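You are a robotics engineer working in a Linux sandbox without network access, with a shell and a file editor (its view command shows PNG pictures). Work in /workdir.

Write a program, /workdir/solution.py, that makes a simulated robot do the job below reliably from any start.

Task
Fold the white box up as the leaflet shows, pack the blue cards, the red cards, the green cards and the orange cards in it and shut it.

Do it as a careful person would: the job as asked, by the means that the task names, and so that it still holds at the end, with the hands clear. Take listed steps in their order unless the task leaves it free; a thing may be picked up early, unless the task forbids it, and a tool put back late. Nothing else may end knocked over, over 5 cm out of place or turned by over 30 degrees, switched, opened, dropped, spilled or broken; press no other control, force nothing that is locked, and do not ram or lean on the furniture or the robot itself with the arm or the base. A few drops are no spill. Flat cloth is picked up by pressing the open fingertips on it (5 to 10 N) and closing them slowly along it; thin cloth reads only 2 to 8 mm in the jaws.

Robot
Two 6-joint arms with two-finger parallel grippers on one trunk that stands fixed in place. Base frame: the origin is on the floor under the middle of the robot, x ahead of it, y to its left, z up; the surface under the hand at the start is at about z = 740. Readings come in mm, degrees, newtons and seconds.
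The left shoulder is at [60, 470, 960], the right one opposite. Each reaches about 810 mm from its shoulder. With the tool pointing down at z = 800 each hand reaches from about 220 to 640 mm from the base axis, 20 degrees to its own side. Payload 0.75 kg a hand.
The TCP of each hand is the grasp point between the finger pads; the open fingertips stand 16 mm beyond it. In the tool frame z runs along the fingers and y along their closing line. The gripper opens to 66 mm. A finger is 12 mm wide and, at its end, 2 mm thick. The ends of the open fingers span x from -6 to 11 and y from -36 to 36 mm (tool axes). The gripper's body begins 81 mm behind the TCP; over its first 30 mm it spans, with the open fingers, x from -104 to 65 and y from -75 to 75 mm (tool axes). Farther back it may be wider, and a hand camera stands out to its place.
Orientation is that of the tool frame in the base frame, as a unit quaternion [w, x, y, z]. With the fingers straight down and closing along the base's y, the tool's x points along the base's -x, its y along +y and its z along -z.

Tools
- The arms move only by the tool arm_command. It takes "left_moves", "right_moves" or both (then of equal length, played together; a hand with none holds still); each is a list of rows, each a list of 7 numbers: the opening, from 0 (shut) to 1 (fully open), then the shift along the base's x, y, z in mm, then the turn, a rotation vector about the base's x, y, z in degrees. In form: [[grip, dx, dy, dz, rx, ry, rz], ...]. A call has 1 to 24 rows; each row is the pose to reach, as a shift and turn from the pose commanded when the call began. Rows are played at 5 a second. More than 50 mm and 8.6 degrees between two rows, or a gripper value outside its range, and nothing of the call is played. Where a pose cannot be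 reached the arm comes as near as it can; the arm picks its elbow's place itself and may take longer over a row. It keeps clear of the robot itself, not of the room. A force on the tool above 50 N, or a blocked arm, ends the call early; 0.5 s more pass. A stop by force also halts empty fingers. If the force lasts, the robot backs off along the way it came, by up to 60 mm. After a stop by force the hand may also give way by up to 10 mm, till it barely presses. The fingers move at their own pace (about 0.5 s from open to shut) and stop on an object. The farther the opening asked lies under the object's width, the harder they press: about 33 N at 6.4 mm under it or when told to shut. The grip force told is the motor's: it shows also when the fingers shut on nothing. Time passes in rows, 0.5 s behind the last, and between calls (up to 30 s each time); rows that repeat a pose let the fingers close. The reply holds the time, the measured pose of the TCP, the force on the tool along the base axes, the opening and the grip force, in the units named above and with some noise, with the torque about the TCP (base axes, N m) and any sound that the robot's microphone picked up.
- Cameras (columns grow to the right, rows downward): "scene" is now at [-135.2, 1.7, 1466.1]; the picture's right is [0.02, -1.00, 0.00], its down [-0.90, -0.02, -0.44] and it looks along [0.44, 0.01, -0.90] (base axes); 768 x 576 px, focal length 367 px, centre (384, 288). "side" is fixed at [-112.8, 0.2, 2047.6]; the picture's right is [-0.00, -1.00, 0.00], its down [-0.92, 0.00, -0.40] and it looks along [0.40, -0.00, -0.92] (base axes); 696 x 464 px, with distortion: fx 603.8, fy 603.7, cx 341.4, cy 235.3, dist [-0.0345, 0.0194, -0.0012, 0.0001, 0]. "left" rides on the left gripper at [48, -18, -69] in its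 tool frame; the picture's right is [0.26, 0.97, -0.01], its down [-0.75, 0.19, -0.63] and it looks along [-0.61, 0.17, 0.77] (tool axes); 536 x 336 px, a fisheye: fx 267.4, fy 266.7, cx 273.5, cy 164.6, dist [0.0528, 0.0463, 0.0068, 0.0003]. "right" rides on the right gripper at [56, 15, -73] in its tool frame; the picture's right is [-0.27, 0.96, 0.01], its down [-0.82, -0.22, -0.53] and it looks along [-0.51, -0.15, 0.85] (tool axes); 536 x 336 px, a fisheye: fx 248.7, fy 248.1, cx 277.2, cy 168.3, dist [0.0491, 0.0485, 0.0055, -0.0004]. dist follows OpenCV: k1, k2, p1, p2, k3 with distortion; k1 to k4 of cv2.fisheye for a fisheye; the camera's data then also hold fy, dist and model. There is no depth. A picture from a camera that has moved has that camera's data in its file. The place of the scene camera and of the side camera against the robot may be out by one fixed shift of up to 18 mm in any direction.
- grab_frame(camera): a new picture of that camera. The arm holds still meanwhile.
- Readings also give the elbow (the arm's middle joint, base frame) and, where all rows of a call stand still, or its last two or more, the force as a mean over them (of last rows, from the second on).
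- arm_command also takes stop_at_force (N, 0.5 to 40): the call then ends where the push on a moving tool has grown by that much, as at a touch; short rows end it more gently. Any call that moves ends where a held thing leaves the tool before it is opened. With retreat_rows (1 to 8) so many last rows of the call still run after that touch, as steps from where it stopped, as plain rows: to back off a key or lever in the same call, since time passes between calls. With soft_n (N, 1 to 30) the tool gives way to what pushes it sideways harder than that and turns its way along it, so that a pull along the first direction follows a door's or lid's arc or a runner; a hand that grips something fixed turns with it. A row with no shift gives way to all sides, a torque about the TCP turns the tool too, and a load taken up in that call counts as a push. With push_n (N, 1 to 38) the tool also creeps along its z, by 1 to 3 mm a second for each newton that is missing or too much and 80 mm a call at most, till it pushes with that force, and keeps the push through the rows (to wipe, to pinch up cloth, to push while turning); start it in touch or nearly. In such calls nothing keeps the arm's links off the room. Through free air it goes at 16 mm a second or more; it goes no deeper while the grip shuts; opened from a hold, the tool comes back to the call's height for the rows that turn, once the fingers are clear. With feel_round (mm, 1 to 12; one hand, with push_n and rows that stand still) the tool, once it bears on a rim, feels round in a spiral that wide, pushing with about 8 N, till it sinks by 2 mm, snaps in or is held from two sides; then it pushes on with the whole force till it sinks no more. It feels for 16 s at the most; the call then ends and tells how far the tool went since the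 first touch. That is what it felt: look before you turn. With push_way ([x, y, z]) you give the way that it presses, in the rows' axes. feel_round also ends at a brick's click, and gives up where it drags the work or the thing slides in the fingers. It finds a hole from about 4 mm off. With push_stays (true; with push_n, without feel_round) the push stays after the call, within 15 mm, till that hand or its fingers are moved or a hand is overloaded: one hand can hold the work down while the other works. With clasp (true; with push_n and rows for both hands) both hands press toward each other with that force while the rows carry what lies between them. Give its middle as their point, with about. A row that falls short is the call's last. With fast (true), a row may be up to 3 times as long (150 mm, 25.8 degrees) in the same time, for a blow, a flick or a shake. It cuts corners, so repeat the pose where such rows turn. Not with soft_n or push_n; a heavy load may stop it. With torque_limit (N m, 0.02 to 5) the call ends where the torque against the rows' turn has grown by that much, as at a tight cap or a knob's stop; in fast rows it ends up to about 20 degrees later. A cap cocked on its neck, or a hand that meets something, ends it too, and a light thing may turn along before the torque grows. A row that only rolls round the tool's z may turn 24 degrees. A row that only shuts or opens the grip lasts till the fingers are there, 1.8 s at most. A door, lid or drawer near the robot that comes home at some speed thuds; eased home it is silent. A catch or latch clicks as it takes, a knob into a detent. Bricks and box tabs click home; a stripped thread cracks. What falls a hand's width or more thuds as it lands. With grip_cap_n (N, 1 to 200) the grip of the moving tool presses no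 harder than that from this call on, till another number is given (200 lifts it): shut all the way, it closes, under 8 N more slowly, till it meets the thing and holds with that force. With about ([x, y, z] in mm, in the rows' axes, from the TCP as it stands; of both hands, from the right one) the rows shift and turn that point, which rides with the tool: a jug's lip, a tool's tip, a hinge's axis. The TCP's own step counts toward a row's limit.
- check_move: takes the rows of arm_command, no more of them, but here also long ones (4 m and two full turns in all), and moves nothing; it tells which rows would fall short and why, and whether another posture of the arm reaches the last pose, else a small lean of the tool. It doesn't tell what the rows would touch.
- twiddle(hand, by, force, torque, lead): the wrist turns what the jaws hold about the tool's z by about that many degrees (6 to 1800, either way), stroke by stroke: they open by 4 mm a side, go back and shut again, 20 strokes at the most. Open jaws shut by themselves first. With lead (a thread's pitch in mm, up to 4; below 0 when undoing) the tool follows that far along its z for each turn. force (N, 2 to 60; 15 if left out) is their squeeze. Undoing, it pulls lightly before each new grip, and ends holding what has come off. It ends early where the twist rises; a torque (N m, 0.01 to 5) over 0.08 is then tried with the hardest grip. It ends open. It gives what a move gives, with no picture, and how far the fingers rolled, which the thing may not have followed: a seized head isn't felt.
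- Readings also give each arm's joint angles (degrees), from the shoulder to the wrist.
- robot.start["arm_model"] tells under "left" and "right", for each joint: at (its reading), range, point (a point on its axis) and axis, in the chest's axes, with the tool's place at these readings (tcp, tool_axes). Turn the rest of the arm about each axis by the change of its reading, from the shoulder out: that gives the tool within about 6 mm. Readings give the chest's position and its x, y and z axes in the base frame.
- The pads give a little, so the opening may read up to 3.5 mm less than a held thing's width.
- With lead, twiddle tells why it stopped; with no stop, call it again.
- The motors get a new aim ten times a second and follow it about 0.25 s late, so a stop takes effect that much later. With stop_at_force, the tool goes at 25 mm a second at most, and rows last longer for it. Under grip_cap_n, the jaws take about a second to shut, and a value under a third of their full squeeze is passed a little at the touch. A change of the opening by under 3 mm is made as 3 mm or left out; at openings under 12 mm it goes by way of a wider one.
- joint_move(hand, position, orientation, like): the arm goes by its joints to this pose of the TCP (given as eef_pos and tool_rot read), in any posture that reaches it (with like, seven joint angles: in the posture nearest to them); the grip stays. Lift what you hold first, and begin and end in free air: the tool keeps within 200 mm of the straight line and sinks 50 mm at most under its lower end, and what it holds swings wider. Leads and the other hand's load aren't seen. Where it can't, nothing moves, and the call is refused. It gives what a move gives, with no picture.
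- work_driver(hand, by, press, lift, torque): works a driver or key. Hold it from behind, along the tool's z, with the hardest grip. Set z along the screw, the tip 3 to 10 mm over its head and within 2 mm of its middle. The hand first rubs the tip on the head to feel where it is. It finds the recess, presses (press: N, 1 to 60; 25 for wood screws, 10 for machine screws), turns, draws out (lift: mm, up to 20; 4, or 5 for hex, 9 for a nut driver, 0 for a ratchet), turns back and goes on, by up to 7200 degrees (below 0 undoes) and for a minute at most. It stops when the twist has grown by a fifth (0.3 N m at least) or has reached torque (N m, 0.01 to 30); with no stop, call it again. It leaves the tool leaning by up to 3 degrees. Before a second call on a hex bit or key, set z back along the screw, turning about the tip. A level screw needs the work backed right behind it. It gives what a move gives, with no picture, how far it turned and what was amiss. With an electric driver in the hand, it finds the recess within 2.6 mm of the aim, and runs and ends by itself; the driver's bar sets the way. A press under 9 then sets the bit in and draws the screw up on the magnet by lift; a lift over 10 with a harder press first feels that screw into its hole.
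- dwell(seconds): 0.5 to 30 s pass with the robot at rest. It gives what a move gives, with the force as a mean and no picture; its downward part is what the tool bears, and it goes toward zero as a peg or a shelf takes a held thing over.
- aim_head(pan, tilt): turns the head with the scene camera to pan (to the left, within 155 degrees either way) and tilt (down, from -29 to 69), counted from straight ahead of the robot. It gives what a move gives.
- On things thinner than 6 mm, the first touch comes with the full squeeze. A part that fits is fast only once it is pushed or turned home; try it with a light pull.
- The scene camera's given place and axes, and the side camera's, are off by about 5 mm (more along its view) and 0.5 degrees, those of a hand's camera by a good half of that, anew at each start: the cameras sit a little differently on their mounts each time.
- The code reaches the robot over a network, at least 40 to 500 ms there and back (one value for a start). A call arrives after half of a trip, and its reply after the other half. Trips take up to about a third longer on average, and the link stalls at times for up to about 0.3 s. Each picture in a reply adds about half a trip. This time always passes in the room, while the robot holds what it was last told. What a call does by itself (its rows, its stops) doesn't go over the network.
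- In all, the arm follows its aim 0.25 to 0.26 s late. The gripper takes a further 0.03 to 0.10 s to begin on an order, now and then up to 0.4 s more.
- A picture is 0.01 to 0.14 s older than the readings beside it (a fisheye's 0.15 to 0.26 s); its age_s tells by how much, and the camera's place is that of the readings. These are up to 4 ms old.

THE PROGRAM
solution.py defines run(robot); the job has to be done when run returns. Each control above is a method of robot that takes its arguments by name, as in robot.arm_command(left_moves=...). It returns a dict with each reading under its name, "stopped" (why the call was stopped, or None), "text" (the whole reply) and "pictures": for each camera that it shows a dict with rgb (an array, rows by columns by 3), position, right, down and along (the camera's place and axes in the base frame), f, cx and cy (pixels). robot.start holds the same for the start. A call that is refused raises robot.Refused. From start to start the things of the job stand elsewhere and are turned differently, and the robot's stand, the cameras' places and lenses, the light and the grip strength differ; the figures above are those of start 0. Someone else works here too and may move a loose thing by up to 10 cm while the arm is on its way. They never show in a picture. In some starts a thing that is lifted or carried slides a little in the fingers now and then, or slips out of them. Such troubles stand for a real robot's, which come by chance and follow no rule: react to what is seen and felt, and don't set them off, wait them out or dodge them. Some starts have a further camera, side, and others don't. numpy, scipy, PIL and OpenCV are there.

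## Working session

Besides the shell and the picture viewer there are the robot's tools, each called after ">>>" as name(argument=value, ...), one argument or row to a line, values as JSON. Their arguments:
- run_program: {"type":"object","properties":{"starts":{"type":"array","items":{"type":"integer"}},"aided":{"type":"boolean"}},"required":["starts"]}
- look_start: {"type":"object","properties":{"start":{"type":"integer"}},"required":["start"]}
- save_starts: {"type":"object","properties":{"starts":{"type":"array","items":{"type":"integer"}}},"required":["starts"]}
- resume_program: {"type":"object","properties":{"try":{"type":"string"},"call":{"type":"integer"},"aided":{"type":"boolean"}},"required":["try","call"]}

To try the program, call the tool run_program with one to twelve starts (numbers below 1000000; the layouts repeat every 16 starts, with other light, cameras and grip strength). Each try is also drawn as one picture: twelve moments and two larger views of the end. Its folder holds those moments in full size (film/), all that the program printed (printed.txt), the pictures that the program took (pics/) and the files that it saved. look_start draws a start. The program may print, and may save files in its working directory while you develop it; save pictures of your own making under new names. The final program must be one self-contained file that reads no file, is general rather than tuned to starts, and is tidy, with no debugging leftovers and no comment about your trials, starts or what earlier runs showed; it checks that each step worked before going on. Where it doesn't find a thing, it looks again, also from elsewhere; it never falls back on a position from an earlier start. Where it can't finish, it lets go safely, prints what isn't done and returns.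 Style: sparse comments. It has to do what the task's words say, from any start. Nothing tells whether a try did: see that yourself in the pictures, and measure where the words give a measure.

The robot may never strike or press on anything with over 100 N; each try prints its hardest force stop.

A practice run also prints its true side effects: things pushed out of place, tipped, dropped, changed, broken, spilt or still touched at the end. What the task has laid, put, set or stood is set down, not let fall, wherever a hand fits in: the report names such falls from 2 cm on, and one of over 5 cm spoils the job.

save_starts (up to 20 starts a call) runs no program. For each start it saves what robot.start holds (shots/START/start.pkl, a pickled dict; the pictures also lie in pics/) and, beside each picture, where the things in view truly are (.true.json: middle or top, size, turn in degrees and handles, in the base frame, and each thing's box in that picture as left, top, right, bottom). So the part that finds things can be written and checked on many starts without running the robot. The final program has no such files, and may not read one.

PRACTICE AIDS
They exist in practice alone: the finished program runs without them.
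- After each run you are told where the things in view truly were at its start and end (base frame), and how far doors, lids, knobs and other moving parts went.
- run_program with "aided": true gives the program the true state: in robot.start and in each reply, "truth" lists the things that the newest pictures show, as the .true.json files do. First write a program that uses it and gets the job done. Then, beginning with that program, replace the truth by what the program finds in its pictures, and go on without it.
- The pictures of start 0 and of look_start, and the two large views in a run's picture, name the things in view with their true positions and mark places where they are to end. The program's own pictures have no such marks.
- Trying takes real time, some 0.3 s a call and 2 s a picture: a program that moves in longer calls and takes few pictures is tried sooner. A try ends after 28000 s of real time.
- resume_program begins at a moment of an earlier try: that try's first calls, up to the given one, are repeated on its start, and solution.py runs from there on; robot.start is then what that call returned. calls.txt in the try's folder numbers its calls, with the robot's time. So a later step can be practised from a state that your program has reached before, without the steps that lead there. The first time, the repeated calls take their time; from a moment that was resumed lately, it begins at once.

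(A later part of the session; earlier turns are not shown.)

```bash
cd /workdir && ls . src dev && wc -l src/* dev/*.py && cat build dry lg m
```

```text
.:
build
dev
dry
lg
m
mkexp
mont.py
pics
runs
shots
solution.py
src
start0

dev:
avg.npy
cam.py
e1.py
e10.py
e11.py
e12.py
e13.py
e14.py
e15.py
e16.py
e17.py
e18.py
e19.py
e2.py
e20.py
e21.py
e22.py
e23.py
e3.py
e4.py
e5.py
e6.py
e7.py
e8.py
e9.py
err.py
err2.py
exp_base.py
fing.py
fits.pkl
fitsag.py
flat.py
hook.py
kin.py
lib.py
prim.py
t1.py
t2.py
t3.py
t4.py
t5.py
t6.py
t7.py

src:
a_core.py
b_vision.py
b_y_packs.py
c_rig.py
d_job.py
   200 src/a_core.py
   355 src/b_vision.py
    74 src/b_y_packs.py
    70 src/c_rig.py
    83 src/d_job.py
    31 dev/cam.py
    26 dev/e1.py
    20 dev/e10.py
    20 dev/e11.py
    22 dev/e12.py
    19 dev/e13.py
    14 dev/e14.py
    11 dev/e15.py
    11 dev/e16.py
    14 dev/e17.py
    18 dev/e18.py
    22 dev/e19.py
    27 dev/e2.py
    49 dev/e20.py
    21 dev/e21.py
    51 dev/e22.py
    21 dev/e23.py
    32 dev/e3.py
    26 dev/e4.py
    22 dev/e5.py
    16 dev/e6.py
    14 dev/e7.py
    11 dev/e8.py
    24 dev/e9.py
    32 dev/err.py
    28 dev/err2.py
    62 dev/exp_base.py
    31 dev/fing.py
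    30 dev/fitsag.py
    79 dev/flat.py
    94 dev/hook.py
    24 dev/kin.py
   876 dev/lib.py
   112 dev/prim.py
     4 dev/t1.py
    39 dev/t2.py
    12 dev/t3.py
     8 dev/t4.py
    19 dev/t5.py
    30 dev/t6.py
    19 dev/t7.py
  2823 total
#!/usr/bin/env python3
# ./build            -> final solution.py (debug lines stripped)
# ./build e3 [RUN:ckpt] -> dev build with dev/hook.py and dev/e3.py (main(job, resumed)); prints try/call to resume
import sys,glob,re,zlib,base64,pickle,os
os.chdir('/workdir')
src=''.join(open(f).read() for f in sorted(glob.glob('src/*.py')))
open('dev/lib.py','w').write(src+open('dev/hook.py').read().replace("open('log.txt', 'w')","__import__('sys').stdout"))
if len(sys.argv)==1:
    src=''.join(l for l in src.splitlines(True) if not re.match(r'\s*(DBG|SHOW|CKPT|PIC|KEEP)\(',l))
else:
    res=None
    if len(sys.argv)>2:
        r,c=sys.argv[2].split(':'); d=sorted(glob.glob(f'runs/{r}' if '_' in r else f'runs/{r}_*'))[-1]; b=open(f'{d}/ck_{c}.pkl','rb').read()
        res=(c,base64.b64encode(zlib.compress(b)).decode()); print('resume',d,'call',pickle.loads(b)[0])
    src+=open('dev/hook.py').read()+'RESUME = %r\n'%(res,)+open('dev/prim.py').read()+open(f'dev/{sys.argv[1]}.py').read()
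compile(src,'solution.py','exec')
open('solution.py','w').write(src)
#!/usr/bin/env python3
# kinematic dry run of the dev build: prints calls with tight reach/limits/clearance
import sys,os,pickle,inspect,numpy as np
os.chdir('/tmp'); G={'__name__':'sol'}; exec(compile(open('/workdir/solution.py').read(),'solution.py','exec'),G); globals().update({k:v for k,v in G.items() if k[:2]!='__'})
from scipy.spatial import cKDTree
def boxpts(x,y,z):
    g=np.array(np.meshgrid(*[np.linspace(a,b,2+int(abs(b-a)/14)) for a,b in (x,y,z)])).reshape(3,-1).T
    return g[((g==g.min(0))|(g==g.max(0))).any(1)]
BODY=np.vstack([boxpts((-30,50),(-68,68),(-111,-81)),boxpts((-35,35),(-36,36),(-235,-111)),boxpts((-104,-30),(-25,25),(-135,-75))])
def cloud(arm,pose,gap):
    f=[[3.2+sx*(5+.21*d),s*(gap/2+t*(2+.45*d)),16-d] for d in range(0,81,10) for s in(1,-1) for sx in(1,-1) for t in(0,1)]
    c=np.array([52,-17*arm.side,-71])+boxpts((-13,13),(-13,13),(-13,13))
    return apply(pose,np.vstack([f,c,BODY]))
NF=72
job=_unpack(pickle.loads(zlib.decompress(base64.b64decode(RESUME[1])))[1],{'spy':None}); rig=job.rig
rec={h:[] for h in HANDS}; order=Arm.order
def o2(s,aim):
    p=order(s,aim); rec[s.hand].append((aim,p,s.q)); return p
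Arm.order=o2
class Fake:
    t=0;n=0
    def arm_command(s,**kw):
        n=max(map(len,rec.values())); s.t+=n*.2+.8; s.n+=1; w=dict(reach=0,lim=999,trunk=999,hands=999,low=999,j5=999,row=0)
        for h in HANDS:
            if h+'_moves' in kw:
                m=np.diff(np.array([[0]*7]+kw[h+'_moves']),axis=0); w['row']=max(w['row'],norm(m[:,1:4],axis=1).max())
        for k in range(n):
            C=[]
            for h,a in rig.arms.items():
                aim,p,q=rec[h][k] if rec[h] else (a.aim,a.command,a.q); C.append((cloud(a,aim.pose,aim.gap),cloud(a,p,aim.gap)))
                if not rec[h]: continue
                w['reach']=max(w['reach'],*[norm(apply(x,[0,0,-200])-a.points[1]) for x in(p,aim.pose)])
                w['lim']=min(w['lim'],(q-a.limits[:,0])[[0,1,3,4,5]].min(),(a.limits[:,1]-q).min()); w['j5']=min(w['j5'],q[4])
                w['trunk']=min(w['trunk'],*[np.maximum(c[:,0]-187,c[:,2]-860).min() for c in C[-1]]); w['low']=min(w['low'],C[-1][0][NF:,2].min()-job.box.pose[2,3])
            w['hands']=min(w['hands'],*[cKDTree(C[0][j]).query(C[1][j])[0].min() for j in(0,1)])
        bad={k:int(v) for k,v in w.items() if {'reach':v>578,'lim':v<8,'trunk':v<10,'hands':v<18,'low':v<30,'j5':v<15,'row':v>47}[k]}
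        if bad or len(sys.argv)>1: print(s.n,[h[0] for h in HANDS if rec[h]],'>'.join('%s:%d'%(f.function,f.lineno-f.frame.f_code.co_firstlineno) for f in inspect.stack()[2:-1][::-1]),bad)
        for r in rec.values(): r.clear()
        return dict(stopped=None,text='')
    def __getattr__(s,n): return lambda **k:dict(stopped=None,text='')
rig.robot=Fake()
def take(r):
    for a in rig.arms.values(): a.measured=a.q-a.offset; a.gap=a.aim.gap
    return r
rig.take=take
for k in 'DBG SHOW CKPT PIC KEEP CHEAT'.split(): G[k]=lambda *a,**k:None
G['DRY']=True
if 'dry_patch' in G: G['dry_patch'](job)
main(job,RESUME[0]); print('dry ok: %d moves, %d s'%(rig.robot.n,rig.robot.t))
#!/bin/bash
cd /workdir; d=$(ls -d runs/* | tail -1); echo $d $(date +%H:%M); cat $d/log.txt
#!/usr/bin/env python3
# ./m RUN cols width CALLNUM... (pictures by call number from log.pkl; a-b ranges ok) -> pics/a.png
import sys,glob,os,pickle
from PIL import Image, ImageDraw
a=sys.argv[1:]
d=sorted(glob.glob('/workdir/runs/'+('*' if a[0]=='.' else a[0] if '_' in a[0] else a[0]+'_*')))[-1]
cols=int(a[1]); w=int(a[2]); h=w*336//536
P={n:(c,p['rgb']) for n,_,_,r in pickle.load(open(d+'/log.pkl','rb'))[0] for c,p in r['pictures'].items()}
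fs=[]
for x in a[3:]:
    lo,hi=(x.split('-')*2)[:2]; fs+=[n for n in P if int(lo)<=n<=int(hi) and P[n][0] not in os.environ.get('SKIP','')]
fs=fs or [max(P)]
W=Image.new('RGB',(cols*w,((len(fs)+cols-1)//cols)*h))
crop=eval(os.environ.get('CROP','(234,200,534,388)'))
for k,n in enumerate(fs):
    c,im=P[n]; im=Image.fromarray(im)
    if c=='scene': im=im.crop(crop)
    elif c!='side': im=im.rotate(180)
    im=im.resize((w,h),Image.LANCZOS); ImageDraw.Draw(im).text((3,3),f'{n} {c}',fill=(255,255,0))
    W.paste(im,((k%cols)*w,(k//cols)*h))
W.save('/workdir/pics/a.png')
```

```bash
cd /workdir && cat src/a_core.py src/c_rig.py src/d_job.py
```

```text
"""Fold the white mailer box, pack the four card packs in it and shut it.

Lengths are in mm, angles in degrees, forces in N.  The box frame has u away
from the robot, v toward the lid and z up from the table; it is mirrored where
the lid lies to the right, so that one set of moves serves both ways round.
"""
import cv2
import numpy as np
from scipy.optimize import least_squares
from scipy.spatial.transform import Rotation

HANDS = ('left', 'right')
UP = np.array([0.0, 0.0, 1.0])
TABLE_Z = 740.0
OPEN = 66.0
TIP = np.array([3.2, 0.0, 16.0])
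inv = np.linalg.inv
norm = np.linalg.norm


class Trouble(Exception):
    """A step that could not be done."""


# ---------------------------------------------------------------- geometry

def sin(a):
    return np.sin(np.radians(a))


def cos(a):
    return np.cos(np.radians(a))


def heading(v):
    return np.degrees(np.arctan2(v[1], v[0]))


def wrap(a, period=360):
    return (a + period / 2) % period - period / 2


def unit(v):
    v = np.asarray(v, float)
    return v / (norm(v, axis=-1, keepdims=True) + 1e-12)


def rot(vector):
    return Rotation.from_rotvec(vector, degrees=True).as_matrix()


def turn_of(matrix):
    return Rotation.from_matrix(matrix).as_rotvec(degrees=True)


def frame(position=(0, 0, 0), axes=np.eye(3)):
    out = np.eye(4)
    out[:3, :3] = axes
    out[:3, 3] = position
    return out


def squared_up(columns):
    u, _, v = np.linalg.svd(np.array(columns, float).T)
    return u @ v


def apply(pose, points):
    return np.asarray(points, float) @ pose[:3, :3].T + pose[:3, 3]


def nudge(twist, pivot):
    axes = rot(twist[3:])
    return frame(twist[:3] + pivot - axes @ pivot, axes)


def difference(a, b):
    return np.r_[a[:3, 3] - b[:3, 3], turn_of(a[:3, :3] @ b[:3, :3].T)]


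def attitude(lean_u, lean_v, spin):
    """Tool axes for a hand leaning that way; at spin 0 its camera is on the -u side."""
    z = -unit([sin(lean_u) / cos(lean_u), sin(lean_v) / cos(lean_v), 1])
    y = unit(np.cross(z, [-cos(spin), -sin(spin), 0]))
    return np.array([np.cross(y, z), y, z]).T


def read_pose(reply, hand):
    w, x, y, z = reply[hand + '_tool_rot']
    return frame(reply[hand + '_eef_pos'], Rotation.from_quat([x, y, z, w]).as_matrix())


class Aim:
    """A tool pose with an opening and the force that the tool is to exert there."""

    def __init__(self, pose, gap, force=(0, 0, 0)):
        self.pose, self.gap, self.force = pose, gap, np.array(force, float)

    @classmethod
    def at(cls, where, point, stance, gap, finger=0, force=(0, 0, 0)):
        """Puts a fingertip (finger: its side on the tool's y) on a point of a frame."""
        axes = attitude(*stance)
        tip = TIP + [0, finger * gap / 2, 0]
        local = frame(point - axes @ tip + UP * 5 * abs(axes[2, 0]), axes)
        mirror = np.diag([1, np.sign(np.linalg.det(where)), 1, 1])
        return cls(where @ local @ mirror, gap, where[:3, :3] @ force)

    def moved(self, shift=(0, 0, 0), gap=None, force=(0, 0, 0)):
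        return Aim(frame(shift) @ self.pose, self.gap if gap is None else gap, force)

    def toward(self, other, t):
        step = difference(other.pose, self.pose) * t
        return Aim(nudge(step, self.pose[:3, 3]) @ self.pose,
                   self.gap + (other.gap - self.gap) * t,
                   self.force + (other.force - self.force) * t)


# -------------------------------------------------------------------- arms

class Arm:
    """Kinematics of one arm, with its sag, friction and softness."""

    JOINTS = [0, 1, 3, 4, 5, 6]
    FRICTION = np.array([0.25, 0.75, 0.43, 0.17, 0.17, 0.33])
    SOFTNESS = np.degrees(1e-3) / np.array([95.0, 265.0, 220.0, 60.0, 75.0, 20.0])

    def __init__(self, start, hand):
        model = start['arm_model'][hand]
        chest = np.array(start['chest position'])
        self.hand = hand
        self.side = 1 if hand == 'left' else -1
        self.home = np.array(model['at'])[self.JOINTS]
        self.points = np.array(model['point'])[self.JOINTS] + chest
        self.axes = unit(np.array(model['axis'])[self.JOINTS])
        self.limits = np.array(model['range'])[self.JOINTS]
        self.tool = frame(model['tcp'] + chest, squared_up(model['tool_axes']))
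        self.offset = np.zeros(6)
        self.mount = np.eye(4)
        self.trim = np.zeros(6)
        self.sense = np.zeros(6)
        self.read(start)
        self.q = self.measured
        self.aim = Aim(self.forward(self.q), self.gap)
        self.command = self.forward(self.q - 0.72 * self.sag(*self.chain(self.q)[:2]))

    def chain(self, q):
        """Tool pose, Jacobian and the joints' places."""
        turns = rot(self.axes * (q - self.home)[:, None])
        axes, points = np.empty((6, 3)), np.empty((6, 3))
        turned, shift = np.eye(3), np.zeros(3)
        for j in range(6):
            axes[j], points[j] = turned @ self.axes[j], turned @ self.points[j] + shift
            turned = turned @ turns[j]
            shift = points[j] - turned @ self.points[j]
        pose = frame(shift, turned) @ self.tool
        return pose, np.vstack([np.cross(axes, pose[:3, 3] - points).T, axes.T]), points

    def forward(self, q):
        return self.chain(q)[0]

    def inverse(self, pose, q):
        for _ in range(40):
            now, jacobian, _ = self.chain(q)
            error = difference(pose, now)
            if abs(error).max() < 0.01:
                return q
            error[3:] = np.radians(error[3:])
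            step = np.degrees(np.linalg.solve(jacobian, error))
            q = q + step * min(1, 20 / abs(step).max())
        return None

    @staticmethod
    def sag(pose, jacobian):
        hand = -np.cross(jacobian[3:].T, pose[:3, 2])[:, 2]
        wrist = (-jacobian[2] - 200 * hand) / 300
        return np.array([0, 0.9 * wrist[1] - 0.3 * wrist[2] + 0.25 * hand[1],
                         0.7 * wrist[2], 0.55 * hand[3], 0.5 * hand[4], 0])

    def read(self, reply):
        self.reading = read_pose(reply, self.hand)
        angles = np.array(reply[self.hand + '_joint angles'])[self.JOINTS]
        finer = self.inverse(self.reading, angles)
        self.measured = angles if finer is None else finer
        self.gap = reply[self.hand + '_finger_gap']

    @property
    def pose(self):
        return self.forward(self.measured + self.offset)

    def order(self, aim):
        """The pose to command next so that the tool truly follows the aim."""
        q = self.inverse(aim.pose, self.q)
        if q is None:
            raise Trouble(f'a place is out of the {self.hand} arm\'s reach')
        self.sense = np.clip(self.sense + (q - self.q) / 0.2, -1, 1)
        self.q, self.aim = q, aim
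        pose, jacobian, _ = self.chain(q)
        load = np.r_[aim.force, np.cross(pose[:3, :3] @ TIP, aim.force)]
        return self.forward(q - self.offset - self.sag(pose, jacobian) + self.trim
                            + self.FRICTION * self.sense + self.SOFTNESS * (load @ jacobian))


# --------------------------------------------------------------- the robot

class Rig:
    """Moves both arms and takes pictures, in one calibrated frame."""

    def __init__(self, robot):
        self.robot = robot
        self.arms = {hand: Arm(robot.start, hand) for hand in HANDS}
        self.fixed = {name: np.eye(4) for name in ('scene', 'side')
                      if name in robot.start['pictures']}
        self.heard = ''

    def take(self, reply):
        self.heard += reply['text']
        for arm in self.arms.values():
            arm.read(reply)
        return reply

    def move(self, paths, step=25.0, rest=0, **options):
        """Plays aims for one or both arms; False if the robot broke off."""
        rows = {}
        for arm, aims in paths.items():
            rows[arm], last = [], arm.aim
            for aim in aims:
                change = difference(aim.pose, last.pose)
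                count = 1 + int(max(norm(change[:3]) / step, norm(change[3:]) / 6.5,
                                    norm(aim.force - last.force) / 8))
                rows[arm] += [last.toward(aim, (k + 1) / count) for k in range(count)]
                last = aim
        length = max(map(len, rows.values())) + rest
        for begin in range(0, length, 24):
            moves = {}
            for arm, aims in rows.items():
                part = [aims[min(k, len(aims) - 1)] for k in range(begin, min(begin + 24, length))]
                poses = [arm.order(aim) for aim in part]
                moves[arm.hand + '_moves'] = [
                    [float(np.clip(aim.gap / OPEN, 0, 1)), *difference(pose, arm.command).tolist()]
                    for aim, pose in zip(part, poses)]
                arm.command = poses[-1]
            if self.take(self.robot.arm_command(**moves, **options))['stopped']:
                for arm in rows:
                    arm.command = arm.reading
                return False
        return True

    def settle(self, arm, tolerance=1.0):
        """In free air, trims the command till the tool is on its aim."""
        for _ in range(3):
            if norm(difference(arm.pose, arm.aim.pose)[:3]) < tolerance:
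                return
            error = arm.q - arm.measured - arm.offset
            sense = np.clip(arm.sense + error / 0.15, -1, 1)
            arm.trim = np.clip(arm.trim + 0.7 * error, -1.5, 1.5)
            arm.sense = sense
            self.move({arm: [arm.aim]})

    def picture(self, camera):
        return View(self.robot.grab_frame(camera=camera)['pictures'][camera])

    def view(self, camera):
        view = self.picture(camera)
        if camera in self.fixed:
            view.pose = self.fixed[camera] @ view.pose
        else:
            arm = self.arms[camera]
            view.pose = arm.pose @ arm.mount @ inv(arm.reading) @ view.pose
            view.pivot, view.doubt = arm.pose[:3, 3], (1.5, 0.4)
        return view


# ----------------------------------------------------------------- the job

class Job:
    def __init__(self, robot):
        self.rig = Rig(robot)
        self.box = None

    def aim(self, *args, **options):
        return Aim.at(self.box.pose, *args, **options)

    def parked(self, arm):
        return Aim.at(np.eye(4), (250, 400 * arm.side, 960), (0, 0, 0), OPEN)

    def survey(self):
        rig = self.rig
        rig.move({arm: [self.parked(arm)] for arm in rig.arms.values()}, step=35)
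        rig.take(rig.robot.aim_head(pan=0, tilt=52))
        self.box = find_blank(rig.view('scene'))
        if self.box is None:
            raise Trouble('the flat box was not found')
        order = HANDS if np.linalg.det(self.box.pose) > 0 else HANDS[::-1]
        self.lid_arm, self.front_arm = (rig.arms[hand] for hand in order)

    def calibrate(self):
        """Uses the flat blank as a target to bring both arms and all cameras into one frame."""
        rig, sights = self.rig, []
        for name in rig.fixed:
            view = rig.picture(name)
            told = view.pose
            view.pivot, view.doubt = self.box.pose[:3, 3], (20, 0.6)
            if Fit([view], self.box, [1e-3] * 6, reaches=(20, 12, 6, 3, 3)).counts[0] > 120:
                sights.append((name, None, told, inv(self.box.pose) @ view.pose))
        for arm, s, v in ((self.front_arm, -1, -70), (self.lid_arm, 1, 170)):
            stops = [((-30, v, 110), (-15, 15 * s, 0)), ((60, v, 70), (-15, 30 * s, 45 * s)),
                     ((50, v + 30 * s, 60), (-5, 35 * s, 90 * s)), ((-90, v, 70), (-10, 20 * s, 90 * s)),
                     ((-70, v + 50 * s, 60), (0, 5 * s, 0)), ((-20, v - 30 * s, 90), (-25, 20 * s, -45 * s)),
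                     ((-30, v + 30 * s, 80), (-10, 10 * s, -90 * s))]
            error = np.eye(4)
            for k, (point, stance) in enumerate(stops):
                rig.move({arm: [self.aim(point, stance, OPEN)]}, step=35, rest=2)
                view = rig.picture(arm.hand)
                if k == 0:
                    arm.mount = frame(finger_shift(view, arm.reading))
                camera = arm.mount @ inv(arm.reading) @ view.pose
                view.pose = arm.pose @ camera
                view.pivot, view.doubt = arm.pose[:3, 3], (12, 3)
                view.pose = error @ view.pose
                fit = Fit([view], self.box, [1e-3] * 6, reaches=(40, 30, 16, 8, 5, 3))
                DBG('cal', arm.hand, fit.counts, fit.spread[6:], fit.total[6:])
                if fit.counts[0] > 60 and fit.spread[6:9].max() < 1:
                    seen = view.pose @ inv(camera)
                    error = frame(difference(seen, arm.pose)[:3])
                    sights.append((arm.hand, arm.measured, None, inv(self.box.pose) @ seen))
            rig.move({arm: [self.parked(arm)]}, step=35)
        self.adjust(sights)

    def adjust(self, sights):
        rig, centre = self.rig, self.box.pose[:3, 3]
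        prior = np.array([20, 20, 20, 0.3, 0.3, 2] + [0.6, 0.8, 0.8, 2, 2, 2, 0.35, 0.35, 0.35] * 2)
        level = np.r_[0, 0, 0, np.degrees(np.cross(self.box.pose[:3, 2], UP)), np.zeros(18)]

        def misfits(x):
            pose, rows = nudge(x[:6], centre) @ self.box.pose, []
            for name, q, _, seen in sights:
                if name in HANDS:
                    own = x[6:].reshape(2, 9)[HANDS.index(name)]
                    tool = rig.arms[name].forward(q + own[:6]) @ frame(axes=rot(own[6:]))
                    rows.append(difference(pose @ seen, tool) / [1.3, 1.3, 1.3, 0.3, 0.3, 0.3])
            return np.r_[np.ravel(rows), (x - level) / prior]

        x = least_squares(misfits, level, loss='soft_l1', f_scale=2, x_scale=prior).x
        DBG('adjust', x, misfits(x)[:-24].reshape(-1, 6).std(0))
        pose = nudge(x[:6], centre) @ self.box.pose
        for hand, own in zip(HANDS, x[6:].reshape(2, 9)):
            arm = rig.arms[hand]
            arm.offset, arm.mount = own[:6], frame(axes=rot(own[6:])) @ arm.mount
            arm.q = arm.q + arm.offset
            arm.aim = Aim(arm.forward(arm.q), arm.aim.gap)
        rig.fixed = {name: pose @ seen @ inv(told) for name, _, told, seen in sights
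                     if name not in HANDS}
        self.box = Box(pose)
```

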